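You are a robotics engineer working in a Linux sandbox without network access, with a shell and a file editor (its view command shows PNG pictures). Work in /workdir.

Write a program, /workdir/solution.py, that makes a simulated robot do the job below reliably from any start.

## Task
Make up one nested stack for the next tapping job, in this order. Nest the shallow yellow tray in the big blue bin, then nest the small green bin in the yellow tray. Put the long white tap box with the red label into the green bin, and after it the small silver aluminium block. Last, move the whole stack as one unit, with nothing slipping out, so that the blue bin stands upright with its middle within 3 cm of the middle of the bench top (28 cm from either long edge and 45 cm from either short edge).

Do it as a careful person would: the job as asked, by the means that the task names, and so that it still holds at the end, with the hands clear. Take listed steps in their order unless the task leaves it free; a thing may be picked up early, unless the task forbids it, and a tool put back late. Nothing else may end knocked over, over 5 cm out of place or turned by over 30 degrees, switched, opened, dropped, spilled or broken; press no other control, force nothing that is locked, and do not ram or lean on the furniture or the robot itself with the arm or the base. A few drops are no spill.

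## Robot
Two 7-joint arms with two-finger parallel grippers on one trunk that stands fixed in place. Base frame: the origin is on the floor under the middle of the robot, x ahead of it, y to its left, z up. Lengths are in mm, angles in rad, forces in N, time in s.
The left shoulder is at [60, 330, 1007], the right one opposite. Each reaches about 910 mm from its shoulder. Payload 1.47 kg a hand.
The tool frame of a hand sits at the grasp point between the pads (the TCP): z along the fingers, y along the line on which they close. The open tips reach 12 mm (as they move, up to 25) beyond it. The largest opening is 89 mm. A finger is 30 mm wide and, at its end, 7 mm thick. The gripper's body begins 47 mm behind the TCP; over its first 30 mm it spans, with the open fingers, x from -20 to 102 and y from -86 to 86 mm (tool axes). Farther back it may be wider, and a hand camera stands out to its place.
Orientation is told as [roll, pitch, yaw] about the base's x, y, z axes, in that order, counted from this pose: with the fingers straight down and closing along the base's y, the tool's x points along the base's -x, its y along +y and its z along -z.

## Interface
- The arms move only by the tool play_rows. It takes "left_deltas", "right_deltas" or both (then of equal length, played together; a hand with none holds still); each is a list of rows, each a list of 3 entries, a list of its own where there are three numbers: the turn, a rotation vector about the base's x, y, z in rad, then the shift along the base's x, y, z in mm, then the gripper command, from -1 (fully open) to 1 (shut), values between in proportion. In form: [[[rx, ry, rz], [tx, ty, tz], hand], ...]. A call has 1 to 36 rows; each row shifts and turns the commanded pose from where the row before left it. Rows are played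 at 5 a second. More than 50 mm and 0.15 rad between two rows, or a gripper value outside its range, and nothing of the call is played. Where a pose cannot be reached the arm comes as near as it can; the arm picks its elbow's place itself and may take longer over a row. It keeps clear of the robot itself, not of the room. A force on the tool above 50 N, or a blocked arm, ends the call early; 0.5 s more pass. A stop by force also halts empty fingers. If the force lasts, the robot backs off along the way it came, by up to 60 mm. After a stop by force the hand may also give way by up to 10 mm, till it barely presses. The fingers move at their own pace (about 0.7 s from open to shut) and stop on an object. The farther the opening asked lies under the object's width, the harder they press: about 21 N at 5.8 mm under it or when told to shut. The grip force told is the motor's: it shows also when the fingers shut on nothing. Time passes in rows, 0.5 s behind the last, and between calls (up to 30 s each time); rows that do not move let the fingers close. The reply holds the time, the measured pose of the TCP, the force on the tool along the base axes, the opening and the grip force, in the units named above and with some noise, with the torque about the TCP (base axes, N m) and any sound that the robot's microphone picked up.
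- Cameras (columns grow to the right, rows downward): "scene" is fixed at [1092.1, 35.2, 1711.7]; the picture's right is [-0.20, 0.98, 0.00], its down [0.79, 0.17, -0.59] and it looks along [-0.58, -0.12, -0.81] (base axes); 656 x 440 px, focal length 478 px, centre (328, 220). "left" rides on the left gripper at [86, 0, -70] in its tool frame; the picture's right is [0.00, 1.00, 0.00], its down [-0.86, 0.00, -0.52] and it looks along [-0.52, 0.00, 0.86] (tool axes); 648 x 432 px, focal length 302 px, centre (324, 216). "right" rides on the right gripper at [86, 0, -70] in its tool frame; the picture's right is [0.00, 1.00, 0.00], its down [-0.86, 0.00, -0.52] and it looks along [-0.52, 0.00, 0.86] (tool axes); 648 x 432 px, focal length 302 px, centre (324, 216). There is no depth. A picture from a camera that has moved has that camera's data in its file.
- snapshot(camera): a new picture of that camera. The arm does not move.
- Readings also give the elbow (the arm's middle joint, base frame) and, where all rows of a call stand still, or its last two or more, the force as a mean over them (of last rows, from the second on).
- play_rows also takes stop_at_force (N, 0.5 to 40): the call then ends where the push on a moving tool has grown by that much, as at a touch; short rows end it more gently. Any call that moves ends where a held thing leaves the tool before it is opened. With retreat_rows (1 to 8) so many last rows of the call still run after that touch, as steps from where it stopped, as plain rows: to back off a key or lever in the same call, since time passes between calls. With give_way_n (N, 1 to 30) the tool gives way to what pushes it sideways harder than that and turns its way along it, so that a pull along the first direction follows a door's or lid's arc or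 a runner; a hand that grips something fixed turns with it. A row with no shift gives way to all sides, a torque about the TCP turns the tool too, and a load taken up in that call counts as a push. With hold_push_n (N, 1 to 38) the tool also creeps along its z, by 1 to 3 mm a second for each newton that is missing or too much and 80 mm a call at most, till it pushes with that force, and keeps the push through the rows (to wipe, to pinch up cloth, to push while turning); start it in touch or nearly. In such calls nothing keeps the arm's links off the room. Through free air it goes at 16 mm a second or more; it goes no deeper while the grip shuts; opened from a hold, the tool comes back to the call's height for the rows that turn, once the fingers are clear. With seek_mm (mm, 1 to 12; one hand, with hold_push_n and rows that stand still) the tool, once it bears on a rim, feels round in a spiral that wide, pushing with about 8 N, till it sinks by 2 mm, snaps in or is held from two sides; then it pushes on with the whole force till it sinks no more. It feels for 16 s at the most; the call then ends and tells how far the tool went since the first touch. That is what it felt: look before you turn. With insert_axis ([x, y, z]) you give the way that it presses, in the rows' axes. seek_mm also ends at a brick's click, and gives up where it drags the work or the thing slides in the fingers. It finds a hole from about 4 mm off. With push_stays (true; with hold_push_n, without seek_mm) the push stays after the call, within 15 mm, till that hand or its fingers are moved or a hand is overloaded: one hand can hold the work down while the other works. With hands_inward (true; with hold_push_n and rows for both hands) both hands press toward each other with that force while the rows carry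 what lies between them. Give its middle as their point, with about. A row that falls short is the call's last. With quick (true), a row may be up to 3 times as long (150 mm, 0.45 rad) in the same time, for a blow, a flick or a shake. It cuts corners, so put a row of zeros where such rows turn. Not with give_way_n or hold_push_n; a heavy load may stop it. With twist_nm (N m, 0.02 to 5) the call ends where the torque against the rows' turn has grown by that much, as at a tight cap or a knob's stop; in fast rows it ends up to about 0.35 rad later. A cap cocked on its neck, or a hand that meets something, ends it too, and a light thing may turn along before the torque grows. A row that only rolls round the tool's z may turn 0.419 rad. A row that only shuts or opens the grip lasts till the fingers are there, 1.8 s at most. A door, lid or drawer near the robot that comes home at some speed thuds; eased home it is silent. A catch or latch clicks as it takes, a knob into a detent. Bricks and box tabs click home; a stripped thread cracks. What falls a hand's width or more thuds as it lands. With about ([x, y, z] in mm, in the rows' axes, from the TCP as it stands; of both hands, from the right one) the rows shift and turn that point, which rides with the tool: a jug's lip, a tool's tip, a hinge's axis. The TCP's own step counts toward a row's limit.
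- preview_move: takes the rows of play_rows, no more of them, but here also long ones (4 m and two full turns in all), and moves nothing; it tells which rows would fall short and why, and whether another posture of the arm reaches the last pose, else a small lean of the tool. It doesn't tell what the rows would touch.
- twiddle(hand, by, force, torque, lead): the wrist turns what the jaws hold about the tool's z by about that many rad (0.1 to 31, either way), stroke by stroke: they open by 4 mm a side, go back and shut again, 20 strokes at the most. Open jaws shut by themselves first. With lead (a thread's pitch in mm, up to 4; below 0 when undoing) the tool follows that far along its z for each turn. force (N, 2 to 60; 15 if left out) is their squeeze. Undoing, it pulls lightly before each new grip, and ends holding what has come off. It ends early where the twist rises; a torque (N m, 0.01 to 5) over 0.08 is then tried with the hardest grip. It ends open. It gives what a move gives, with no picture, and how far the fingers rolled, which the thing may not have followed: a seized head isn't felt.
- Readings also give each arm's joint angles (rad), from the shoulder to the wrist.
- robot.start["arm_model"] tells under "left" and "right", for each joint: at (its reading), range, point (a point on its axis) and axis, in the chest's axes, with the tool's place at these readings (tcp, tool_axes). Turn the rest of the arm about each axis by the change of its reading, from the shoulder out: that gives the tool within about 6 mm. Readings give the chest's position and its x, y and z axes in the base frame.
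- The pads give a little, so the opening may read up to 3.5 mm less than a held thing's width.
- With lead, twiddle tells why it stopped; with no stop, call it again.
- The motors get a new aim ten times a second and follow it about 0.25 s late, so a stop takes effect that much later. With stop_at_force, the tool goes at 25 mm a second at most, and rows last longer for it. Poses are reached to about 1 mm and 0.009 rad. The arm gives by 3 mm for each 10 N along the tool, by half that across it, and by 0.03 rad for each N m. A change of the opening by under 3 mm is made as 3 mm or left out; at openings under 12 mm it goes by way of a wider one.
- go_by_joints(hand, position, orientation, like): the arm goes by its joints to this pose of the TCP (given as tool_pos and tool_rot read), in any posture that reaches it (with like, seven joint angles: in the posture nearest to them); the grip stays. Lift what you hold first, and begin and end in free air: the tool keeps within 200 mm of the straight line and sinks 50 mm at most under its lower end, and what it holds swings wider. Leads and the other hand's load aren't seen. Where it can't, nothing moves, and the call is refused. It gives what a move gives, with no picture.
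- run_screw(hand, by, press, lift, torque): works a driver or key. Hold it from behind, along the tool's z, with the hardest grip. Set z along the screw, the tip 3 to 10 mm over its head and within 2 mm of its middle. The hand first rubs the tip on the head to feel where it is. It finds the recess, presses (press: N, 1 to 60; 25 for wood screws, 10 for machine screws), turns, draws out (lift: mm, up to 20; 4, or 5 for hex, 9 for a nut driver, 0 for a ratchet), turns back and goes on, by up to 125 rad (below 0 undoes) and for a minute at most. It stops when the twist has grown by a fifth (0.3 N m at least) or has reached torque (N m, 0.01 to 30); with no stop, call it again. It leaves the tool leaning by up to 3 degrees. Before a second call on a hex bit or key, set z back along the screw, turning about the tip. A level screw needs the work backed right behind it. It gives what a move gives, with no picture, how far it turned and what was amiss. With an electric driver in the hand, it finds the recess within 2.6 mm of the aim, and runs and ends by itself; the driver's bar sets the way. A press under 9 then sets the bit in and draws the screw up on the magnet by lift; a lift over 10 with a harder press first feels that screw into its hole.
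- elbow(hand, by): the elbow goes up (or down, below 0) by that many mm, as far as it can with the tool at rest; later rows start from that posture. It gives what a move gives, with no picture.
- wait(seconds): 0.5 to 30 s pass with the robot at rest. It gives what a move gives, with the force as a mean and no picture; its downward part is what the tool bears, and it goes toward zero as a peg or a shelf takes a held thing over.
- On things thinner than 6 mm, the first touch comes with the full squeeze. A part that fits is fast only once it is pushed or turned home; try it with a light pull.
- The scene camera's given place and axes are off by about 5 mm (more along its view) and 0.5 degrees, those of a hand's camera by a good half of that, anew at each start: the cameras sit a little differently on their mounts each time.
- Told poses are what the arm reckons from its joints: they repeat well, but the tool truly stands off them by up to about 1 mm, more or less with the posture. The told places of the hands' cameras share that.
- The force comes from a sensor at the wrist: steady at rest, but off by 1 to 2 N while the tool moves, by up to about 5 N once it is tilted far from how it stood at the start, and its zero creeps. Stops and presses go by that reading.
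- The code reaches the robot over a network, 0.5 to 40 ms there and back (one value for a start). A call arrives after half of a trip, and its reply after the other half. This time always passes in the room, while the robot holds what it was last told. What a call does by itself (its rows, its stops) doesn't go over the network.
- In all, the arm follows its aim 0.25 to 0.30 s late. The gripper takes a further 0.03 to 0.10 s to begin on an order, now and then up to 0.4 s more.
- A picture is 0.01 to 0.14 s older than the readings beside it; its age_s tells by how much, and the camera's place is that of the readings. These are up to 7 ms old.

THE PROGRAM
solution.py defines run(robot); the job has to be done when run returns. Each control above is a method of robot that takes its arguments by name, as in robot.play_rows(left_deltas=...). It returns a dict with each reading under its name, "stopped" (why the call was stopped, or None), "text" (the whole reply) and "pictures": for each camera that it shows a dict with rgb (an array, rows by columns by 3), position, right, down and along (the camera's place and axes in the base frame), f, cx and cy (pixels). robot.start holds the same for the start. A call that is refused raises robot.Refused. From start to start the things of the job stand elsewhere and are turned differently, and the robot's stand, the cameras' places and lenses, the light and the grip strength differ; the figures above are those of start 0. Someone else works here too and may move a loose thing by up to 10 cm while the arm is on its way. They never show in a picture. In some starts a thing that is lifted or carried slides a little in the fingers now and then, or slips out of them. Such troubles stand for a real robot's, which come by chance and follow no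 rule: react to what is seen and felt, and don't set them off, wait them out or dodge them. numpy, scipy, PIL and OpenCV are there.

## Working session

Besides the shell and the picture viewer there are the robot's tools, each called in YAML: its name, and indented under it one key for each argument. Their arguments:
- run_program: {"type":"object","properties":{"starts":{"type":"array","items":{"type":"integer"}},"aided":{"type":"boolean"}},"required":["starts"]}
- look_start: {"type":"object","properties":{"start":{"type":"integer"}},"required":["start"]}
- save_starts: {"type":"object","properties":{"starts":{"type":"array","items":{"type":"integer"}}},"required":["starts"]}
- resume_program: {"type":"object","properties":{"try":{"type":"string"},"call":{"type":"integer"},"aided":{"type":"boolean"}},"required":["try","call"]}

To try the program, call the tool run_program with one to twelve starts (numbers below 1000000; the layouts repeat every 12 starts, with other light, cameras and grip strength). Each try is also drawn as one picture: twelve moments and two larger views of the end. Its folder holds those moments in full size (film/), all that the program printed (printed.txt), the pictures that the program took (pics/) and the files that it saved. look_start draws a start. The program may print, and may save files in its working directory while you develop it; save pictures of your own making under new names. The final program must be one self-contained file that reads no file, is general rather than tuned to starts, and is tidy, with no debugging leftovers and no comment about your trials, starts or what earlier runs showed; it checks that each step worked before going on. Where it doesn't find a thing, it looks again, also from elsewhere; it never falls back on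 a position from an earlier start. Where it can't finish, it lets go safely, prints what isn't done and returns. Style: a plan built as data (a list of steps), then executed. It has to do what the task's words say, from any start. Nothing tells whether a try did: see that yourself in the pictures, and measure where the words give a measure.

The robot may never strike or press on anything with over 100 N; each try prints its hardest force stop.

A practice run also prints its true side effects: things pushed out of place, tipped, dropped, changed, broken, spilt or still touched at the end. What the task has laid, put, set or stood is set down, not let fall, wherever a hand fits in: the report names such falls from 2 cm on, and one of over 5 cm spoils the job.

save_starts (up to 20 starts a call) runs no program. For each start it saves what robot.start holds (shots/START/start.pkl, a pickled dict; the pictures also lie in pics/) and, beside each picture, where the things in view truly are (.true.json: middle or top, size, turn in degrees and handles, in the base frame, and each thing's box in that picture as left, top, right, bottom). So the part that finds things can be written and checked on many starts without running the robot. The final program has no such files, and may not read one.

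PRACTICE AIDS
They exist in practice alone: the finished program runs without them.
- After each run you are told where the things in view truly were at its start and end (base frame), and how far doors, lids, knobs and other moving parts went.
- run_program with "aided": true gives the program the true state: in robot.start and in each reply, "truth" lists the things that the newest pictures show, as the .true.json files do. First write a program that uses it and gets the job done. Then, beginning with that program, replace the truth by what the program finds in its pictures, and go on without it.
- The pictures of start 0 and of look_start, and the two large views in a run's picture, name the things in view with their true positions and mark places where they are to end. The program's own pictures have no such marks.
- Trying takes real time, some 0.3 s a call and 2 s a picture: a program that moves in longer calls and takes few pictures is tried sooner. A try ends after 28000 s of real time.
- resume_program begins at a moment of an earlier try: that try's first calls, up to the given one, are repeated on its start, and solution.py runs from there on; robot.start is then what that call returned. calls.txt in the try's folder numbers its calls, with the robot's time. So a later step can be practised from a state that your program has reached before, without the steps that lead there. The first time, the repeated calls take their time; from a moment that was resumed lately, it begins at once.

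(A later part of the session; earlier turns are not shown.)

```bash
cd /workdir && cat src/a_geometry.py src/b_arm.py
```

```text
"""Nest the tray, the green bin, the tap box and the block in the blue bin, then centre the stack.

Things are found by fitting boxes of known size to the hand cameras' pictures. Every grasp is
chosen by its reach and clearance, and every step is checked by eye before the next one begins.
Lengths are in mm; a pose is a 4 x 4 matrix in the base frame; a thing's origin is its middle.
"""
import itertools
from collections import Counter, namedtuple
from functools import lru_cache

import cv2
import numpy as np
from scipy.spatial.transform import Rotation

# A step names the Job's method that works at it, the one that tells whether it holds, and their things.
Step = namedtuple("Step", "goal action check things")
PLAN = [
    Step("find the bench and the things", "survey", "all_found", ()),
    Step("nest the yellow tray in the blue bin", "put", "is_in", ("yellow tray", "blue bin")),
    Step("nest the green bin in the yellow tray", "put", "is_in", ("green bin", "yellow tray")),
    Step("put the tap box into the green bin", "put", "is_in", ("tap box", "green bin")),
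    Step("make room beside the tap box", "make_room", "leaves_room", ("tap box", "green bin", "aluminium block")),
    Step("put the block into the green bin", "put", "is_in", ("aluminium block", "green bin")),
    Step("move the stack to the middle of the bench", "centre", "is_centred", ("blue bin",)),
    Step("look the stack over", "inspect", "is_inspected", ("blue bin",)),
]

# Length, width and height; for open bins the thickness of walls and floor; the mark to look for.
THINGS = {
    "blue bin": {"size": (292, 192, 80), "wall": 3, "mark": "blue"},
    "yellow tray": {"size": (192, 132, 40), "wall": 3, "mark": "yellow"},
    "green bin": {"size": (152, 112, 60), "wall": 3, "mark": "green"},
    "tap box": {"size": (100, 30, 22), "mark": "red"},
    "aluminium block": {"size": (70, 50, 25), "mark": "hole"},
}
BENCH_SIZE = (900, 560, 40)
SLOTS, SLOT_WIDTH = (-140, 0, 140), 12      # the dark slots that run along the bench top
BENCH_SOUGHT = (550, -100, 755)             # the middle of the space in which the bench top is sought
FULL_OPENING = 88.9
HOVER = 165.0       # height of a travelling hand over the bench
HEADROOM = 18.0     # kept under a carried thing
CLEARANCE = 3.5     # kept between the hand and what it is not to touch
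ATTEMPTS = 7        # tries at one step

UP = np.array([0.0, 0.0, 1.0])
FINGERS_DOWN = np.diag([-1.0, 1.0, -1.0, 1.0])


class Trouble(Exception):
    """Something went otherwise than planned; the doubted things are to be looked for again."""

    def __init__(self, message, *doubted):
        super().__init__(message)
        self.doubted = doubted


# ---------------------------------------------------------------- geometry

def pose_of(position=(0, 0, 0), rotation=None):
    pose = np.eye(4)
    pose[:3, 3] = position
    if rotation is not None:
        pose[:3, :3] = rotation
    return pose


def shift(x=0.0, y=0.0, z=0.0):
    return pose_of((x, y, z))


def turn(axis, degrees):
    i, j = {"x": (1, 2), "y": (2, 0), "z": (0, 1)}[axis]
    pose = np.eye(4)
    pose[i, i] = pose[j, j] = np.cos(np.radians(degrees))
    pose[j, i] = np.sin(np.radians(degrees))
    pose[i, j] = -pose[j, i]
    return pose


def at_height(pose, z):
    return shift(z=z - pose[2, 3]) @ pose


def inverse(pose):
    return pose_of(-pose[:3, 3] @ pose[:3, :3], pose[:3, :3].T)


def transform(pose, points):
    return points @ pose[:3, :3].T + pose[:3, 3]


def spin(vector):
    return Rotation.from_rotvec(vector).as_matrix()


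def rotation_between(a, b):
    return Rotation.from_matrix(b[:3, :3] @ a[:3, :3].T).as_rotvec()


def distance(a, b):
    return np.linalg.norm(a[:3, 3] - b[:3, 3])


def degrees_between(a, b):
    return np.degrees(np.linalg.norm(rotation_between(a, b)))


def heading(pose):
    return np.degrees(np.arctan2(pose[1, 0], pose[0, 0]))


def wrap(angle):
    return (angle + np.pi) % (2 * np.pi) - np.pi


def line(start, goal, step=40.0, axis=UP, extra_turns=0):
    """Poses from start to goal, evenly spaced; the turn about the axis may go the long way round."""
    x, y, z, w = Rotation.from_rotvec(rotation_between(start, goal)).as_quat()
    twist = wrap(2 * np.arctan2(np.dot((x, y, z), axis), w)) + 2 * np.pi * extra_turns
    swing = rotation_between(pose_of(rotation=spin(twist * axis)) @ start, goal)
    count = int(max(1, np.ceil(distance(start, goal) / step),
                    np.ceil(np.hypot(twist, np.linalg.norm(swing)) / 0.12)))
    share = np.linspace(0, 1, count + 1)[1:, None]
    poses = np.tile(np.eye(4), (count, 1, 1))
    poses[:, :3, :3] = spin(share * swing) @ spin(share * twist * axis) @ start[:3, :3]
    poses[:, :3, 3] = start[:3, 3] + share * (goal[:3, 3] - start[:3, 3])
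    return list(poses)


def span(reach, step):
    return np.arange(-reach, reach + step / 2, step)


def variations(pose, pivot=None, x=(0,), y=(0,), z=(0,), roll=(0,), pitch=(0,), yaw=(0,)):
    """The pose shifted and turned (degrees) by every combination of these, in the pivot's axes."""
    pivot = pose_of(pose[:3, 3]) if pivot is None else pivot
    shifts, turns = (np.array(list(itertools.product(*ranges))) for ranges in ((x, y, z), (yaw, roll, pitch)))
    changes = np.tile(np.eye(4), (len(shifts), len(turns), 1, 1))
    changes[..., :3, :3] = Rotation.from_euler("zxy", turns, degrees=True).as_matrix()
    changes[..., :3, 3] = shifts[:, None]
    return pivot @ changes.reshape(-1, 4, 4) @ (inverse(pivot) @ pose)


class Boxes(namedtuple("Boxes", "poses halves")):
    """A set of oriented boxes."""

    SIGNS = np.array(list(itertools.product((-1.0, 1.0), repeat=3)))

    @classmethod
    def spanning(cls, ranges):
        ranges = np.array(ranges, float)
        return cls(np.array([pose_of(middle) for middle in ranges.mean(axis=2)]),
                   np.abs(ranges[..., 1] - ranges[..., 0]) / 2)

    @classmethod
    def union(cls, sets):
        return cls(*(np.concatenate(parts) for parts in zip(*sets)))

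    def placed(self, pose):
        return Boxes(pose @ self.poses, self.halves)

    def corners(self):
        local = self.SIGNS * self.halves[:, None]
        return local @ self.poses[:, :3, :3].swapaxes(1, 2) + self.poses[:, None, :3, 3]

    def gap(self, other):
        """The least separation from the other set, below zero where they overlap."""
        a, b = np.broadcast_arrays(self.poses[:, None, :3, :3].swapaxes(2, 3),
                                   other.poses[None, :, :3, :3].swapaxes(2, 3))
        crossed = np.cross(a[:, :, :, None], b[:, :, None, :]).reshape(*a.shape[:2], 9, 3)
        axes = np.concatenate([a, b, crossed], axis=2)
        length = np.linalg.norm(axes, axis=3)
        offset = other.poses[None, :, :3, 3] - self.poses[:, None, :3, 3]
        apart = (np.abs(axes @ offset[..., None])
                 - np.abs(axes @ a.swapaxes(2, 3)) @ self.halves[:, None, :, None]
                 - np.abs(axes @ b.swapaxes(2, 3)) @ other.halves[None, :, :, None])[..., 0]
        return np.where(length > 1e-3, apart / np.maximum(length, 1e-3), -np.inf).max(axis=2).min()


def tip_depth(opening):
    """How far the fingertips reach beyond the TCP; they swing on links 55 mm long."""
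    return np.sqrt(55.0 ** 2 - (opening / 2 - 9.0) ** 2) - 30.3


@lru_cache(maxsize=64)
def hand_boxes(opening):
    """The gripper in its tool frame: two fingers with their links, the palm and the camera."""
    pad, tip = opening / 2, tip_depth(opening)
    root = np.array([pad + 14, tip - 42])
    knuckle = np.array([np.interp(opening, (0, 40, 89), values) for values in ((51, 70, 87), (-38, -48, -69))])
    y, z = knuckle - root
    link = Boxes.spanning([((-13, 13), (0, np.hypot(y, z)), (-14, 0))])
    finger = Boxes.union([Boxes.spanning([((-15, 15), (pad, pad + 7), (tip - 12, tip)),
                                          ((-15, 15), (pad, pad + 12.5), (tip - 55, tip - 12)),
                                          ((-8, 8), (35, knuckle[0]), (-95, knuckle[1]))]),
                          link.placed(shift(0, *root) @ turn("x", np.degrees(np.arctan2(z, y))))])
    body = Boxes.spanning([((-32, 32), (-52, 52), (-85, -47)),
                           ((-60, 45), (-52, 52), (-260, -85)),
                           ((45, 112), (-15, 15), (-130, -67))])
    return Boxes.union([finger, finger.placed(turn("z", 180)), body])


class Thing:
    """A box or an open bin of known size, where it is believed to be, and the bin that holds it."""

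    def __init__(self, name, size, wall=0, mark=None):
        self.name, self.wall, self.mark = name, wall, mark
        self.half = np.array(size) / 2
        self.pose = None
        self.holder = None

    def hull(self, pose):
        return Boxes(pose[None], self.half[None])

    def boxes(self):
        """The solid parts, where they now are."""
        if not self.wall:
            return self.hull(self.pose)
        (x, y, z), wall = self.half, self.wall
        return Boxes.spanning([((-x, x), (-y, y), (-z, wall - z))]
                              + [((side * x, side * (x - wall)), (-y, y), (-z, z)) for side in (-1, 1)]
                              + [((-x, x), (side * y, side * (y - wall)), (-z, z)) for side in (-1, 1)]
                              ).placed(self.pose)

    def face_up(self, pose):
        """Rename a box's axes so that z points up and x is the longer of the others; gives the pose in them."""
        up = np.argmax(np.abs(pose[2, :3]))
        z = np.eye(3)[up] * np.sign(pose[2, up])
        x = np.eye(3)[np.argmax(self.half * (z == 0))]
        axes = np.column_stack([x, np.cross(z, x), z])
        self.half = self.half @ np.abs(axes)
        return pose @ pose_of(rotation=axes)

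    def rise(self, pose):
        """The height of the middle over the lowest corner."""
        return np.abs(pose[..., 2, :3]) @ self.half

    def top(self):
        return self.pose[2, 3] + self.rise(self.pose)

    def floor(self):
        return self.pose[2, 3] - self.half[2] + self.wall

    def tilt(self):
        return np.degrees(np.arccos(min(1.0, self.pose[2, 2])))

    def covers(self, points, margin=0.0):
        return np.all(np.abs(transform(inverse(self.pose), points)[..., :2]) < self.half[:2] + margin, axis=-1)

    def is_inside(self, other):
        """Whether this is within the other's walls, with its middle under the rim."""
        return other.covers(self.hull(self.pose).corners()[0], 3).all() and self.pose[2, 3] < other.top()

    def lies_in(self, other):
        """Whether this rests flat on the other's floor."""
        return self.is_inside(other) and self.tilt() < 4 and abs(self.pose[2, 3] - self.half[2] - other.floor()) < 5


# ---------------------------------------------------------------- arms

class Arm:
    """One arm: what it can reach, and its moves."""

    def __init__(self, robot, side, readings):
        self.robot, self.side, self.readings = robot, side, readings
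        self.outward = 1 if side == "left" else -1
        self.opening = FULL_OPENING
        self.held = None
        self.grasp = None
        camera = robot.start["pictures"][side]
        axes = Rotation.from_matrix(np.column_stack([camera[axis] for axis in ("right", "down", "along")]))
        self.mount = inverse(self.pose) @ pose_of(camera["position"], axes.as_matrix())
        model = robot.start["arm_model"][side]
        joints, along = np.array(model["point"]), np.array(model["tool_axes"])[:, 2]
        self.shoulder = np.array(readings["chest position"]) + joints[0]
        self.span = np.linalg.norm(joints[3] - joints[1]) + np.linalg.norm(joints[4] - joints[3])
        self.hand_length = (model["tcp"] - joints[5]) @ along
        self.wrist_offset = np.linalg.norm(np.cross(model["tcp"] - joints[5], along))

    @property
    def pose(self):
        rotation = Rotation.from_euler("xyz", self.readings[self.side + "_tool_rot"]).as_matrix()
        return pose_of(self.readings[self.side + "_tool_pos"], rotation) @ FINGERS_DOWN

    @property
    def width(self):
        return self.readings[self.side + "_grip_width"]

    def has_hold(self):
        """Whether the shut fingers stand as far apart as the grasped part is thick."""
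        return self.width > max(self.grasp.width - 4.5, 1.2)

    def posture(self, poses):
        """For each pose: the length left before the arm is straight, and the wrist's roll (0 to 2 pi)."""
        poses = np.reshape(poses, (-1, 4, 4))
        local = np.einsum("nji,nj->ni", poses[:, :3, :3], self.shoulder - poses[:, :3, 3])
        stretch = np.hypot(np.hypot(local[:, 0], local[:, 1]) - self.wrist_offset, local[:, 2] + self.hand_length)
        return self.span - stretch, np.arctan2(local[:, 1], local[:, 0]) % (2 * np.pi)

    def reaches(self, poses, caution=1.0):
        slack, roll = self.posture(poses)
        radius = np.linalg.norm(np.reshape(poses, (-1, 4, 4))[:, :2, 3] - self.shoulder[:2], axis=1)
        return (14 * caution < slack.min() and slack.max() < self.span - 170 and radius.min() > 260
                and np.abs(np.unwrap(roll) - np.pi).max() < np.pi - 0.3 * caution)

    def route(self, start, goal, step, axis, roll=None):
        """The line to the goal that turns the way round which the wrist's last joint allows."""
        def roll_at_end(path):
            rolls = np.unwrap(self.posture([start] + path)[1])
            return rolls[-1] + (0 if roll is None else 2 * np.pi * np.round((roll - rolls[0]) / (2 * np.pi)))
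        return min((line(start, goal, step, axis, turns) for turns in (0, -1, 1)),
                   key=lambda path: abs(roll_at_end(path) - np.pi))

    def rows(self, path):
        command = float(np.clip(1 - 2 * self.opening / FULL_OPENING, -1, 1))
        return [[rotation_between(a, b).tolist(), (b[:3, 3] - a[:3, 3]).tolist(), command]
                for a, b in zip([self.pose] + path, path)]

    def move(self, goal, step=40.0, touch=None):
        """Go straight to the goal, keeping a held thing level. Tells whether a touch ended the move."""
        roll = np.pi + self.outward * self.readings[self.side + "_joint angles"][6]
        axis = UP if self.held else self.pose[:3, 2]
        return play({self: self.route(self.pose, goal, step, axis, roll)}, touch)

    def settle(self, goal, step=40.0):
        """Move, and take out what the arm has fallen short by."""
        self.move(goal, step)
        if distance(self.pose, goal) > 0.8 or degrees_between(self.pose, goal) > 0.4:
            self.move(goal)

    def rise(self, z):
        """Go straight up to this height, drawing in toward the shoulder if the reach asks for it."""
        if self.pose[2, 3] > z - 3:
            return
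        inward = (self.shoulder - self.pose[:3, 3]) * (1, 1, 0)
        inward /= np.linalg.norm(inward)
        goals = [pose_of(back * inward) @ at_height(self.pose, z) for back in range(0, 100, 10)]
        self.move(next((goal for goal in goals if self.posture(goal)[0][0] > 6), goals[-1]), step=30)

    def grip(self, opening):
        self.opening = opening
        play({self: [self.pose]})


def play(paths, touch=None):
    """Play equally long paths on one or both arms. Tells whether a touch of this force ended them."""
    lead = next(iter(paths))
    rows = {arm.side + "_deltas": arm.rows(path) for arm, path in paths.items()}
    options = {"stop_at_force": touch} if touch else {}
    for first in range(0, len(paths[lead]), 36):
        try:
            reply = lead.robot.play_rows(**{key: part[first:first + 36] for key, part in rows.items()}, **options)
        except lead.robot.Refused as refusal:
            raise Trouble(f"a move was refused: {refusal}") from refusal
        lead.readings.update(reply)
        if reply["stopped"]:
            if touch and "as much as was asked" in reply["stopped"]:
                return True
            raise Trouble(reply["stopped"])
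    for arm, path in paths.items():
        if distance(arm.pose, path[-1]) > 12:
            raise Trouble(f"the {arm.side} hand fell short")
    return False
```

```bash
cd /workdir && cat src/c_vision.py
```

```text
# ---------------------------------------------------------------- fitting outlines to pictures

# Per colour: the differences of red, green and blue that are all large, and the range in which the least counts.
COLOURS = {
    "blue": ([(-1, 0, 1), (0, -1, 1)], (0.26, 0.44)),
    "yellow": ([(1, 0, -1), (0, 1, -1)], (0.25, 0.50)),
    "green": ([(-1, 1, 0), (0, 1, -1)], (0.12, 0.30)),
    "red": ([(1, -1, 0), (1, 0, -1), (1, -2, 1)], (0.22, 0.42)),
}
LIP, LIP_HEIGHT = 4.5, 6.0      # a bin's rim stands out by this much from its walls, and is this high

# The edges of an open finger as its hand's camera sees them: ends (y from the pad), faces, points.
FINGER_EDGES = [
    ((-10, 0, 9.4), (10, 0, 9.5), (0, -1, 0), (0, 0, 1), 10),
    ((-13.9, 0, 7), (-13.9, 0, -22), (0, -1, 0), (-1, 0, 0), 10),
    ((15, 7.9, 9), (15, 7.9, -2), (1, 0, 0), (0, 1, 0), 8),
    ((8, 14.1, -2), (8, 14.1, -22), (1, 0, 0), (0, 1, 0), 8),
    ((15, 2.5, 9.9), (15, 6, 9.9), (1, 0, 0), (0, 0, 1), 6),
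]

CHANCE = 0.35       # about so much of an outline finds some edge wherever it is laid


class Fit(namedtuple("Fit", "pose agreeing seen spread")):
    """A pose, how many of the outline's visible points agree with it, and its uncertainty in mm."""

    @property
    def support(self):
        return self.agreeing / (self.seen + 4)

    @property
    def evidence(self):
        return self.agreeing - CHANCE * self.seen



class Outline(namedtuple("Outline", "points faces_a faces_b trust colour")):
    """Points along a thing's edges, the normals of the two faces that meet at each, and how surely it shows.

    With a colour, the outline is the border of that colour; without, any contrast counts.
    """

    @classmethod
    def along(cls, edges, colour=None):
        """From (start, end, normal, normal, number of points, trust) of each edge."""
        parts = [(np.linspace(start, end, 2 * count + 1)[1::2], np.tile(a, (count, 1)), np.tile(b, (count, 1)),
                  np.full(count, trust)) for start, end, a, b, count, trust in edges]
        return cls(*(np.concatenate(part).astype(float) for part in zip(*parts)), colour)

    @classmethod
    def of(cls, thing):
        return cls.of_bin(thing) if thing.wall else cls.of_box(thing)

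    @classmethod
    def of_box(cls, box):
        axes, edges = np.eye(3), []
        for (i, j), first, second in itertools.product(((0, 2), (1, 2), (0, 1)), (-1, 1), (-1, 1)):
            a, b, run = first * axes[i], second * axes[j], 0.92 * axes[3 - i - j] * box.half
            middle = (a + b) * box.half
            edges.append((middle - run, middle + run, a, b, 4 + int(run.sum() / 4.5), 1.0))
        return cls.along(edges)

    @classmethod
    def of_bin(cls, thing):
        """The rim and the foot; where the foot is in another bin's shade, the rim's lower edge instead."""
        axes, edges = np.eye(3), []
        for i, side in itertools.product((0, 1), (-1, 1)):
            out, run = side * axes[i], 0.92 * axes[1 - i] * thing.half
            rim = (out + UP) * thing.half + LIP * out - UP
            if thing.holder:
                face, foot = out, rim - (LIP_HEIGHT - 2) * UP
            else:
                face, foot = out - UP * LIP / (2 * thing.half[2]), (out - UP) * thing.half + 0.5 * out
            edges += [(rim - run, rim + run, face, UP, 20, 1.0), (foot - run, foot + run, face, -UP, 20, 0.4)]
        return cls.along(edges, thing.mark)

    @classmethod
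    def of_slots(cls, bench):
        x, _, z = bench.half
        return cls.along([((-x, slot + side * SLOT_WIDTH / 2, z), (x, slot + side * SLOT_WIDTH / 2, z),
                           (0, side, -20), UP, 24, 1.0) for slot in SLOTS for side in (-1, 1)], "dark")

    @classmethod
    def of_ends(cls, bench):
        x, y, z = bench.half
        return cls.along([((end, -y, z), (end, y, z), (1, 0, 0), UP, 60, 1.0) for end in (-x, x)])

    @classmethod
    def of_fingers(cls):
        pad = np.array([0, FULL_OPENING / 2, 0])
        return cls.along([((start + pad) * mirror, (end + pad) * mirror, a * mirror, b * mirror, count, 1.0)
                          for mirror in np.array([(1, 1, 1), (1, -1, 1)]) for start, end, a, b, count in FINGER_EDGES],
                         "dark")

    def thinned(self, every):
        return Outline(*(part[::every] for part in self[:4]), self.colour)


class View:
    """One picture of a hand's camera."""

    def __init__(self, picture, arm, hands=None):
        self.rgb = picture["rgb"].astype(np.float32)
        self.focal, self.centre = picture["f"], np.array([picture["cx"], picture["cy"]]) - 0.5
        self.arm, self.tool, self.hands = arm, arm.pose, hands
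        self.size = np.array(self.rgb.shape[1::-1])
        self.nearest = np.full(self.rgb.shape[:2], 1e5, np.float32)
        self.images = {}

    @property
    def camera(self):
        return self.tool @ self.arm.mount

    def image(self, colour):
        """How much each pixel is of this colour; for no colour, the picture's logarithm."""
        if colour not in self.images:
            rgb = cv2.GaussianBlur(self.rgb, (0, 0), 0.6)
            if colour is None:
                self.images[colour] = np.log(rgb + 20)
            elif colour == "dark":
                self.images[colour] = -np.log(rgb.max(axis=2) + 20)
            else:
                differences, (none, full) = COLOURS[colour]
                gap = (rgb @ np.float32(differences).T).min(axis=2) / (rgb.max(axis=2) + 25)
                self.images[colour] = np.clip((gap - none) / (full - none), 0, 1)
        return self.images[colour]

    def hide_behind(self, boxes):
        """Note for each pixel how far away the nearest of these boxes is."""
        grid = np.stack(np.meshgrid(*(np.arange(1.5, size, 4) for size in self.size)), axis=-1)
        rays = np.dstack([(grid - self.centre) / self.focal, np.ones(grid.shape[:2])])
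        nearest = np.full(grid.shape[:2], 1e5)
        for pose, half in zip(*boxes):
            local = inverse(pose) @ self.camera
            slowness = 1 / (local[:3, :3] @ rays.reshape(-1, 3).T + 1e-9)
            middle, width = -local[:3, 3:] * slowness, half[:, None] * np.abs(slowness)
            enter, leave = (middle - width).max(axis=0), (middle + width).min(axis=0)
            nearest = np.minimum(nearest, np.where((enter > 5) & (enter < leave), enter, 1e5).reshape(nearest.shape))
        nearest = cv2.erode(nearest.astype(np.float32), np.ones((3, 3), np.uint8))
        self.nearest = cv2.resize(nearest, tuple(self.size.tolist()), interpolation=cv2.INTER_NEAREST)

    def sample(self, image, pixels, how=cv2.INTER_LINEAR):
        return cv2.remap(image, np.ascontiguousarray(pixels, np.float32), None, how, borderMode=cv2.BORDER_REPLICATE)

    def pixels(self, local):
        """Pixels of points given in the camera's frame, and whether nothing known hides them."""
        depth = np.maximum(local[..., 2], 1.0)
        pixels = self.centre + self.focal * local[..., :2] / depth[..., None]
        inside = np.all((pixels > 3) & (pixels < self.size - 4), axis=-1) & (depth > 20)
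        return pixels, inside & (self.sample(self.nearest, pixels, cv2.INTER_NEAREST) > depth - 14)

    def trace(self, outline, poses):
        """The outline at each pose: pixels, outward normals in the picture, pixels per mm, visibility."""
        local = (inverse(self.camera) @ poses).astype(np.float32)
        points, a, b, tangents = (part.astype(np.float32) @ local[:, :3, :3].swapaxes(1, 2) for part in
                                  (*outline[:3], np.cross(outline.faces_a, outline.faces_b)))
        points += local[:, None, :3, 3]
        a_seen, b_seen = ((faces * points).sum(axis=2) < 0 for faces in (a, b))
        pixels, clear = self.pixels(points)
        normals = np.cross(points, tangents)[..., :2] * np.where(a_seen, 1, -1).astype(np.float32)[..., None]
        normals /= np.linalg.norm(normals, axis=2, keepdims=True) + 1e-6
        visible = clear & ((a_seen != b_seen) if outline.colour else (a_seen | b_seen))
        return pixels, normals, self.focal / np.maximum(points[..., 2], 1.0), visible

    def contrast(self, colour, inner, outer):
        """How clearly (up to 1) an outline runs between these pixels."""
        step = self.sample(self.image(colour), inner) - self.sample(self.image(colour), outer)
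        if colour:
            return np.tanh(step / 0.3) if colour == "dark" else step
        tint = step - step.mean(axis=-1, keepdims=True)
        return np.tanh(np.linalg.norm(step + 2 * tint, axis=-1) / 0.45)


def rough_scores(outline, views, poses, slack):
    """How well each pose explains the pictures, give or take so many mm."""
    scores = []
    for first in range(0, len(poses), 4000):
        total = 0.0
        for view in views:
            pixels, normals, scale, visible = view.trace(outline, poses[first:first + 4000])
            aside = normals * np.maximum(slack * scale, 1.5)[..., None]
            contrast = view.contrast(outline.colour, pixels - aside, pixels + aside)
            total += (visible * (contrast - CHANCE * outline.trust)).sum(axis=1)
        scores.append(total)
    return np.concatenate(scores)


def edge_planes(outline, view, pose, reach):
    """Seek the edge within reach (mm) of each visible point of the outline.

    Gives the points' numbers, the planes through the camera in which their edges lie, each edge's
    strength, and the size of a pixel there.
    """
    pixels, normals, scale, visible = (part[0] for part in view.trace(outline, pose[None]))
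    pixels, normals, scale = pixels[visible], normals[visible], scale[visible]
    if not len(pixels):
        return np.zeros(0, int), np.zeros((0, 4)), np.zeros(0), np.zeros(0)
    limit = np.maximum(reach * scale, 2.0)[:, None]
    offsets = np.linspace(-1, 1, 2 * int(2 * limit.max()) + 1) * limit
    across = pixels[:, None] + offsets[..., None] * normals[:, None]
    response = view.contrast(outline.colour, across - normals[:, None], across + normals[:, None])
    sharpness = response if outline.colour in COLOURS else np.arctanh(response.clip(-0.999999, 0.999999))
    peaks = np.zeros(response.shape, bool)
    peaks[:, 1:-1] = (sharpness[:, 1:-1] >= sharpness[:, :-2]) & (sharpness[:, 1:-1] > sharpness[:, 2:])
    best = np.argmax(peaks * response * (1 - 0.5 * (offsets / limit) ** 2), axis=1).clip(1, offsets.shape[1] - 2)
    rows = np.arange(len(best))
    before, peak, after = (sharpness[rows, best + k] for k in (-1, 0, 1))
    nudge = np.clip(0.5 * (before - after) / np.minimum(before - 2 * peak + after, -1e-6), -0.5, 0.5)
    found = pixels + (offsets[rows, best] + nudge * (offsets[:, 1] - offsets[:, 0]))[:, None] * normals
    along = normals[:, ::-1] * (1, -1)
    crossing = np.abs(view.contrast(outline.colour, (found - along)[:, None], (found + along)[:, None])[:, 0])
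    planes = np.column_stack([normals, -((found - view.centre) * normals).sum(axis=1) / view.focal])
    planes = planes / np.linalg.norm(planes, axis=1)[:, None] @ view.camera[:3, :3].T
    return (np.flatnonzero(visible), np.column_stack([planes, -planes @ view.camera[:3, 3]]),
            ((peaks * response)[rows, best] - crossing).clip(0), 1 / scale)


def refine(outline, views, pose, freedom, pivot=None, reaches=(7, 4, 2.5, 2)):
    """Pull the pose onto the edges in the pictures.

    Freedom is how far it may be expected to shift along (mm) and turn about (degrees) the axes of
    the pivot, by default the base's axes at the thing's middle.
    """
    pivot = pose_of(pose[:3, 3]) if pivot is None else pivot
    stiffness = np.diag(1 / (np.array(freedom) * np.repeat((1, np.pi / 180), 3)) ** 2)
    start, change = inverse(pivot) @ pose, np.zeros(6)
    for reach in reaches:
        shown, planes, strength, pixel = (np.concatenate(part) for part in
                                          zip(*(edge_planes(outline, view, pose, reach) for view in views)))
        planes, noise = planes @ pivot, 0.6 + 0.9 * pixel
        for _ in range(4):
            local = transform(inverse(pivot) @ pose, outline.points[shown])
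            misses = (planes[:, :3] * local).sum(axis=1) + planes[:, 3]
            slopes = np.column_stack([planes[:, :3], np.cross(local - change[:3], planes[:, :3])])
            weights = 0.25 * strength / noise ** 2 / (1 + (misses / (0.4 * reach * noise)) ** 2) ** 2
            information = slopes.T @ (weights[:, None] * slopes) + stiffness
            change -= np.linalg.solve(information, slopes.T @ (weights * misses) + stiffness @ change)
            pose = pivot @ pose_of(change[:3], spin(change[3:])) @ start
    agree = np.minimum(strength / 0.4, 1) * (np.abs(misses) < 1.5 * noise)
    spread = np.sqrt(np.linalg.eigvalsh(np.linalg.inv(information)[:2, :2]).max())
    return Fit(pose, agree.sum(), np.maximum(agree, outline.trust[shown]).sum(), spread)
```

```bash
cd /workdir && cat src/c_sight.py
```

```text
# ---------------------------------------------------------------- finding things

# How freely a fit may shift (mm) and turn (degrees).
RESTING = (8, 8, 3, 0.3, 0.3, 5)
TUMBLED = (8, 8, 8, 6, 6, 6)
GRIPPED = (6, 1.5, 4, 5, 6, 2)
PINCHED = (5, 1, 3, 1.5, 1, 1)
# The share of an outline that has to agree with the pictures for a fit to be believed, or to be beyond doubt.
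LIKELY, SURE = 0.52, 0.76


def best_of(outline, views, poses, slack):
    return poses[np.argmax(rough_scores(outline, views, poses, slack))]


def search(thing, views, poses, freedom, seeds=5):
    """The fits that grow from the likeliest of these poses."""
    if not len(poses):
        return []
    outline, fits = Outline.of(thing), []
    scores = rough_scores(outline.thinned(3), views, poses, 6 if thing.wall else 3)
    for _ in range(seeds):
        seed = poses[np.argmax(scores)]
        scores[(np.linalg.norm(poses[:, :3, 3] - seed[:3, 3], axis=1) < 15)
               & (np.abs((poses[:, :3, :2] * seed[:3, :2]).sum(axis=1)).min(axis=1) > 0.95)] = -np.inf
        if freedom is TUMBLED:
            tilts = span(8, 4)
            seed = best_of(outline, views, variations(seed, z=span(10, 5), roll=tilts, pitch=tilts, yaw=tilts), 4)
        seed = best_of(outline, views, variations(seed, x=span(9, 3), y=span(9, 3), yaw=span(9, 3)), 2.5)
        fits.append(refine(outline, views, seed, freedom))
    return fits


class Sight:
    """Keeps the poses of the bench and the things in step with the hands' pictures."""

    def __init__(self, robot, arms, things, bench):
        self.robot, self.arms, self.things, self.bench = robot, arms, things, bench

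    def look(self, arm):
        arm.readings.update(self.robot.wait(seconds=0.5))
        hands = Boxes.union([hand_boxes(round(each.width)).placed(each.pose) for each in self.arms])
        return View(self.robot.snapshot(camera=arm.side)["pictures"][arm.side], arm, hands)

    def calibrate(self, arm, views):
        """Find how a camera sits on its hand from the open fingers, the one dark thing in all its pictures."""
        picture = self.robot.start["pictures"][arm.side]
        brightest = np.max([picture["rgb"]] + [view.rgb for view in views if view.arm is arm], axis=0)
        view, outline = View(dict(picture, rgb=brightest), arm), Outline.of_fingers()
        rough = best_of(outline, [view], variations(view.tool, view.camera, span(7, 1), span(7, 1), span(12, 1)), 0.8)
        fit = refine(outline, [view], rough, (2, 2, 3, 0.15, 0.15, 0.15), view.camera, reaches=(1.2, 0.8))
        if fit.support > 0.65:
            arm.mount = inverse(fit.pose) @ view.camera

    def others(self, thing):
        return [other.boxes() for other in self.things.values() if other is not thing and other.pose is not None]

    def screen(self, views, thing):
        """Mask what the hands and the other things hide of this one."""
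        others = [Boxes(boxes.poses, boxes.halves + (3, 3, 0)) for boxes in self.others(thing)]
        for view in views:
            view.hide_behind(Boxes.union([view.hands] + others))

    def locate_bench(self, views):
        """The slots give the bench's height, heading and distance, and its ends the rest."""
        self.screen(views, self.bench)
        slots, ends = Outline.of_slots(self.bench), Outline.of_ends(self.bench)
        poses = variations(self.bench.pose, x=span(200, 6), z=span(40, 10), yaw=span(10, 1))
        across = refine(slots, views, best_of(slots.thinned(3), views, poses, 5), (10, 0.01, 10, 0.01, 0.01, 1))
        poses = variations(across.pose, y=span(250, 3))
        along = refine(ends, views, best_of(ends, views, poses, 3), (0.01, 10, 0.01, 0.01, 0.01, 0.01))
        if min(across.support, along.support) < CHANCE:
            return False
        self.bench.pose = along.pose
        return True

    def marked_spots(self, thing, views, step, within):
        """Spots over the bench, a step apart, within so many mm of where the thing's mark shows."""
        x, y = np.meshgrid(*(span(half + 30, 2) for half in self.bench.half[:2]))
        plane = transform(self.bench.pose, np.dstack([x, y, np.full(x.shape, self.bench.half[2] + 2 * thing.half[2])]))
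        shown = np.zeros(x.shape, bool)
        for view in views:
            pixels, clear = view.pixels(transform(inverse(view.camera), plane))
            if thing.mark == "hole":
                dark = view.sample(view.image("dark"), pixels)
                ring = (np.abs(np.hypot(*np.mgrid[-9:10, -9:10]) - 7) < 2).astype(np.uint8)
                darkest, lightest = cv2.dilate(dark, ring), cv2.erode(dark, ring)
                shown |= clear & (dark - darkest > 0.3 + darkest - lightest)
            else:
                shown |= clear & (cv2.erode(view.sample(view.image(thing.mark), pixels), np.ones((3, 3))) > 0.5)
        apart = 2 * cv2.distanceTransform((~shown).astype(np.uint8), cv2.DIST_L2, 3)
        return plane[::step // 2, ::step // 2][apart[::step // 2, ::step // 2] < within]

    def loose(self):
        return [thing for thing in self.things.values() if not any(arm.held is thing for arm in self.arms)]

    def bins_for(self, thing):
        """The standing bins that are large enough to hold the thing, the outermost first."""
        return [other for other in self.loose() if other.wall and other.pose is not None
                and other.half[0] > thing.half.max() and other.tilt() < 4]

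    def standing(self, thing, spots, attitudes):
        """The thing in each attitude at each spot, its lowest corner on the bench or on a bin's floor."""
        ground = np.full(len(spots), self.bench.top())
        for other in self.bins_for(thing):
            ground[other.covers(spots)] = other.floor()
        poses = np.tile(attitudes, (len(spots), 1, 1, 1))
        poses[..., :2, 3] = spots[:, None, :2]
        poses[..., 2, 3] = ground[:, None] + thing.rise(attitudes)
        return poses.reshape(-1, 4, 4)

    def level_fits(self, thing, views):
        spots = self.marked_spots(thing, views, *((12, thing.half[1]) if thing.wall else (6, 18)))
        attitudes = variations(np.eye(4), yaw=np.arange(0, 180, min(10, 900 / thing.half[0])))
        return search(thing, views, self.standing(thing, spots, attitudes), RESTING)

    def tumbled_fits(self, thing, views):
        """Fits of a thing that may lean on another, lie on top of one or lie on its side."""
        spots = self.marked_spots(thing, views, *((16, thing.half[1]) if thing.wall else (8, 32)))
        if not thing.wall and thing.pose is not None:
            around = variations(thing.pose, x=span(96, 8), y=span(96, 8))[:, :3, 3]
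            spots = np.vstack([spots, around])
        headings = variations(np.eye(4), yaw=np.arange(0, 180, 10))

        def tipped(angles, directions):
            return np.concatenate([headings @ turn("z", way) @ turn("x", angle) @ turn("z", -way)
                                   for angle in angles for way in directions])

        leaning = np.concatenate([tipped((12, 24, 36), range(0, 360, 45)), tipped((50, 65, 90), range(0, 360, 90))])
        lying = self.standing(thing, spots, np.concatenate([headings, tipped((12,), range(0, 360, 90))]))
        poses = [self.standing(thing, spots, leaning)] + [shift(z=height) @ lying for height in (20, 40, 60, 80)]
        return search(thing, views, np.concatenate(poses), TUMBLED, seeds=16)

    def is_credible(self, thing, fit):
        """Whether a fit found afresh is definite and, for a box, does not cut into another thing."""
        return (fit.support > LIKELY and fit.spread < 4
                and (thing.wall or all(thing.hull(fit.pose).gap(other) > -6 for other in self.others(thing))))

    def locate(self, thing, views, wanted=True, needed=LIKELY, anyhow=False):
        """Update the thing's pose, and tell whether it was seen.

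        It is sought where it was, then standing wherever its mark shows, then (anyhow) in any attitude.
        One that is not wanted just now is sought only if it is seen to be gone, and updated only if plain to see.
        """
        self.screen(views, thing)
        best = Fit(None, 0, 0, np.inf)
        if thing.pose is not None:
            best = refine(Outline.of(thing), views, thing.pose, RESTING if thing.tilt() < 1 else TUMBLED)
        for fits, due in ((self.level_fits, wanted or best.evidence < -3), (self.tumbled_fits, anyhow)):
            if due and best.support < SURE:
                rivals = [fit for fit in fits(thing, views) if self.is_credible(thing, fit)]
                rival = max(rivals, key=lambda fit: fit.evidence, default=best)
                if best.support < LIKELY or rival.evidence > 1.15 * best.evidence + 2:
                    best = rival
        seen = best.support > needed if wanted else best.support > SURE and best.spread < 1.8
        if seen:
            self.believe(thing, best.pose)
        return seen

    def review(self, views, *wanted):
        """Update all that the pictures show, and tell whether the wanted things were seen."""
        seen = [thing for thing in self.loose() if self.locate(thing, views, thing in wanted)]
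        return all(thing in seen for thing in wanted)

    def believe(self, thing, pose):
        """Take this for the thing's pose. If it stands level, its height also tells of the bench's."""
        if not thing.wall:
            pose = thing.face_up(pose)
        level = self.standing(thing, pose[None, :3, 3], turn("z", heading(pose))[None])[0]
        if distance(pose, level) < 7 and degrees_between(pose, level) < 3:
            correction = shift(z=0.3 * (pose[2, 3] - level[2, 3]))
            for other in [self.bench, *self.loose()]:
                other.pose = None if other.pose is None else correction @ other.pose
            pose = correction @ level
        if thing.pose is not None and pose[:3, 0] @ thing.pose[:3, 0] < 0:
            pose = pose @ turn("z", 180)
        self.relocate(thing, pose)
        thing.holder = next((other for other in reversed(self.bins_for(thing)) if thing.is_inside(other)), None)

    def relocate(self, thing, pose):
        """Move the thing, and what it holds along with it."""
        for other in self.things.values():
            if other.holder is thing and thing.pose is not None:
                self.relocate(other, pose @ inverse(thing.pose) @ other.pose)
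        thing.pose = pose

    def check_hold(self, arm, view):
        """See how the held thing really sits in the fingers. A bin hangs level from its wall; a box may swing."""
        thing, outline = arm.held, Outline.of(arm.held)
        thing.pose = view.tool @ inverse(arm.grasp.hold)
        freedom, turns = (PINCHED, {}) if thing.wall else (GRIPPED, {"roll": span(12, 4), "pitch": span(36, 3)})
        self.screen([view], thing)
        fit = refine(outline, [view], thing.pose, freedom, view.tool)
        if fit.support < SURE:
            poses = variations(thing.pose, view.tool, x=span(15, 3), z=span(15, 3), **turns)
            rival = refine(outline, [view], best_of(outline, [view], poses, 2), freedom, view.tool)
            if rival.evidence > 1.15 * fit.evidence + 3:
                fit = rival
        if fit.support > LIKELY:
            thing.pose = fit.pose
            arm.grasp = arm.grasp._replace(hold=inverse(fit.pose) @ view.tool)
```

```bash
cd /workdir && cat src/d_planner.py
```

```text
# ---------------------------------------------------------------- choosing grasps and places

# A grasp: the tool's pose in the thing's frame before the fingers shut (approach) and after (hold).
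Grasp = namedtuple("Grasp", "cost approach hold width opening")
Place = namedtuple("Place", "cost pose")
Transfer = namedtuple("Transfer", "arm grasp place")

LEANS = (0, -10, 10, -20, 20, -30, 30, -40, 40)
PUSH_OPENING = 36.0
RELEASE = 8.0       # how much wider than the thing the fingers open to let go


def wall_grasps(thing, depth=20.0, sides=(0, 90, 180, 270)):
    """Pinches of a bin's walls; the hand may lean in the plane of the wall."""
    for side, along, flip, lean in itertools.product(sides, (0, -22, 22), (0, 180), LEANS):
        out = thing.half[1 if side % 180 == 0 else 0] - thing.wall / 2
        pose = (turn("z", side) @ shift(along, out, thing.half[2] - depth) @ turn("z", flip) @ FINGERS_DOWN
                @ turn("y", lean) @ shift(z=-tip_depth(thing.wall)))
        for opening in (30, 18):
            cost = abs(lean) / 10 + abs(along) / 15 + out / 60 + (opening < 30)
            yield Grasp(cost, pose, pose, thing.wall, opening)


def box_grasps(thing):
    """Grasps across a solid box; the narrow way it may also be taken with the hand rolled aside."""
    height = 2 * thing.half[2]
    for side in (0, 90, 180, 270):
        length, width = 2 * thing.half[:2] if side % 180 == 0 else 2 * thing.half[1::-1]
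        if width > FULL_OPENING - 12:
            continue
        underside = shift(z=-height / 2) @ turn("z", side)
        slides = (0, -0.2 * length, 0.2 * length)
        rolls = (0, -12, 12, -22, 22) if width < 60 else (0,)
        for along, lean, roll, leeway in itertools.product(slides, LEANS, rolls, (19, 11)):
            opening = min(width + leeway, FULL_OPENING)
            corner = 15 * np.sin(np.radians(abs(lean)))
            tips = max(height - 22, 5.0 + corner if roll else max(9.0, 4.5 + corner))
            raised = (opening / 2 + 7) * np.sin(np.radians(abs(roll)))
            hand = FINGERS_DOWN @ turn("y", lean) @ shift(z=-tip_depth(width))
            approach = underside @ shift(along, 0, tips + raised) @ turn("x", roll) @ hand
            hold = underside @ shift(along, 0, tips + 0.35 * raised) @ hand
            if tips + raised < height - 5:
                yield Grasp(abs(lean) / 10 + abs(along) / 15 + abs(roll) / 4 + (leeway < 19),
                            approach, hold, width, opening)


def standoff(tool, thing):
    """The pose from which the hand goes straight in, its tips just above the thing."""
    back = (thing.top() + 12 - (tool @ shift(z=25))[2, 3]) / max(-tool[2, 2], 0.5)
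    return tool @ shift(z=-back)


class Planner:
    """Chooses hand, grasp and place so that all is in reach and the hand stays clear."""

    def __init__(self, arms, things, bench):
        self.arms, self.things, self.bench = arms, things, bench

    def obstacles(self, without=None):
        return Boxes.union([self.bench.boxes()] + [thing.boxes() for thing in self.things.values()
                                                   if thing is not without and thing.pose is not None])

    def hover(self, tool):
        return at_height(tool, max(self.bench.top() + HOVER, tool[2, 3]))

    def carried(self, thing, pose):
        """The pose raised until the thing passes over everything else."""
        highest = max(other.top() for other in self.things.values() if other is not thing and other.pose is not None)
        return at_height(pose, max(highest + HEADROOM + thing.rise(pose), pose[2, 3] + HEADROOM))

    def has_room(self, thing, grasp, clearance=CLEARANCE):
        """Whether the open hand gets round the thing without touching anything."""
        tool = thing.pose @ grasp.approach
        hand, others = hand_boxes(grasp.opening), self.obstacles(without=thing)
        return (all(hand.placed(pose).gap(others) > clearance for pose in (tool, standoff(tool, thing)))
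                and (not thing.wall or hand.placed(tool).gap(thing.boxes()) > clearance))

    def can_take(self, arm, thing, grasp):
        tool = thing.pose @ grasp.approach
        near = standoff(tool, thing)
        lifted = self.carried(thing, thing.pose) @ grasp.hold
        return tool[2, 2] < -0.6 and arm.reaches([self.hover(near), near, tool, lifted]) and self.has_room(thing, grasp)

    def can_set(self, arm, thing, grasp, pose, start, caution=1.0):
        """Whether the hand gets from the start to where it sets the thing down, and can open there."""
        tool, above = pose @ grasp.hold, self.carried(thing, pose) @ grasp.hold
        return (arm.reaches([above, tool], caution)
                and hand_boxes(grasp.width + RELEASE).placed(tool).gap(self.obstacles(thing)) > caution * CLEARANCE
                and arm.reaches(arm.route(start, above, 40, UP), 0.6 * caution))

    def place_for_held(self, arm, places):
        """The best of the places for the thing as it now sits in the hand, or None."""
        def effort(place):
            return place.cost + distance(place.pose, arm.held.pose) / 200 + degrees_between(place.pose, arm.held.pose) / 60

        for caution, place in itertools.product((0.8, 0.4), sorted(places, key=effort)):
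            if self.can_set(arm, arm.held, arm.grasp, place.pose, arm.pose, caution):
                return place.pose
        return None

    def places_in(self, thing, container):
        """Where the thing may stand on the container's floor, lengthwise and clear of what is in it."""
        room = container.half[:2] - container.wall - thing.half[:2]
        contents = [other.boxes() for other in self.things.values()
                    if other is not thing and other.holder is container]
        places = []
        for x, y in itertools.product(np.arange(-30, 31, 10), np.arange(-30, 31, 2 if not thing.wall else 6)):
            local = shift(x, y, container.wall - container.half[2] + thing.half[2])
            margin = min(room[0] - abs(x), room[1] - abs(y))
            if contents:
                margin = min(margin, thing.hull(container.pose @ local).gap(Boxes.union(contents)))
            if margin < min(5.5, room.min()):
                continue
            if thing.wall:
                cost = abs(x) / 20 + abs(y) / 6
            else:
                cost = abs(x) / 10 + (-margin / 2 if contents else abs(abs(y) - 8) / 4)
            places += [Place(cost, container.pose @ local @ turn("z", flip)) for flip in (0, 180)]
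        return sorted(places, key=lambda place: place.cost)[:40]

    def places_on_bench(self, thing):
        """Free spots near the middle of the bench, the handiest for both arms first."""
        others = Boxes.union([other.hull(other.pose) for other in self.things.values()
                              if other is not thing and other.pose is not None])
        between = np.mean([arm.shoulder for arm in self.arms], axis=0) + (400, 0, 0)
        room = np.array([240, self.bench.half[1] - 25]) - np.hypot(*thing.half[:2])
        places = []
        for x, y, yaw in itertools.product(np.linspace(-room[0], room[0], 9), np.linspace(-room[1], room[1], 9),
                                           range(0, 360, 45)):
            pose = self.bench.pose @ shift(x, y, self.bench.half[2] + thing.half[2]) @ turn("z", yaw)
            gap = thing.hull(pose).gap(others)
            if gap > 25:
                places.append(Place(np.linalg.norm((pose[:3, 3] - between)[:2]) / 100 - min(gap, 90) / 30, pose))
        return sorted(places, key=lambda place: place.cost)

    def transfer(self, thing, places):
        """The cheapest way to bring the thing to one of the places, or None."""
        grasps = sorted(wall_grasps(thing) if thing.wall else box_grasps(thing), key=lambda grasp: grasp.cost)
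        best, best_cost = None, np.inf
        for grasp, arm in itertools.product(grasps, self.arms):
            if not places or grasp.cost + places[0].cost >= best_cost:
                break
            if not self.can_take(arm, thing, grasp):
                continue
            start = self.carried(thing, thing.pose) @ grasp.hold
            for place in places:
                if grasp.cost + place.cost >= best_cost:
                    break
                end = place.pose @ grasp.hold
                slack, roll = arm.posture([start, end])
                cost = (grasp.cost + place.cost + abs(roll[1] - roll[0]) / 4
                        + np.maximum(0, 1 - slack / 60).sum() + np.maximum(0, np.abs(roll - np.pi) - 2.4).sum())
                if cost < best_cost and self.can_set(arm, thing, grasp, place.pose, start):
                    best, best_cost = Transfer(arm, grasp, place.pose), cost
        return best

    def by_way_of_bench(self, thing, places):
        """A move to a free spot on the bench from which one of the places can be served, or None."""
        actual = thing.pose
        for spot in self.places_on_bench(thing)[:60]:
            first = self.transfer(thing, [spot])
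            if first:
                thing.pose = spot.pose
                second = self.transfer(thing, places)
                thing.pose = actual
                if second:
                    return first
        return None

    def stack_grasps(self, stack, goal):
        """Pinches of the stack's bin that are in reach all the way: of both its ends, else any one."""
        lifted = shift(z=HEADROOM)
        way = [lifted @ stack.pose] + line(lifted @ stack.pose, lifted @ goal) + [goal]

        def best(arm, sides):
            for grasp in sorted(wall_grasps(stack, 26, sides), key=lambda grasp: grasp.cost):
                tool = stack.pose @ grasp.approach
                if (arm.reaches([self.hover(standoff(tool, stack)), tool] + [pose @ grasp.hold for pose in way])
                        and self.has_room(stack, grasp)):
                    return grasp
            return None

        ends = (270, 90) if stack.pose[1, 0] > 0 else (90, 270)
        grasps = {arm: best(arm, [end]) for arm, end in zip(self.arms, ends)}
        if all(grasps.values()):
            return grasps
        grasps = {arm: best(arm, ends) or best(arm, (0, 180)) for arm in self.arms}
        return next(({arm: grasp} for arm, grasp in grasps.items() if grasp), None)

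    def push_to_wall(self, thing, container):
        """(arm, start, end) to slide the thing to the nearer long wall with both fingers' edges, or None."""
        local = inverse(container.pose) @ thing.pose
        side = 1 if local[1, 3] > 0 else -1
        edge = (side * thing.hull(local).corners()[0][:, 1]).min()
        last = container.half[1] - container.wall - 2 * thing.half[1]
        obstacles, options = self.obstacles(without=thing), []
        for arm, flip, lean in itertools.product(self.arms, (90, 270), LEANS[:3]):
            hand = turn("z", flip) @ FINGERS_DOWN @ turn("y", lean) @ shift(z=-tip_depth(PUSH_OPENING))
            start, end = (container.pose @ shift(local[0, 3], side * (y - 15), container.wall - container.half[2] + 7) @ hand
                          for y in (edge - 6, last - 0.5))
            if (arm.reaches([self.hover(start), start, end])
                    and all(hand_boxes(PUSH_OPENING).placed(pose).gap(obstacles) > 2 for pose in (start, end))):
                effort = distance(arm.pose, start) / 200 + degrees_between(arm.pose, start) / 90 + abs(lean) / 3
                options.append((effort, (arm, start, end)))
        return min(options, key=lambda option: option[0])[1] if options else None
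```

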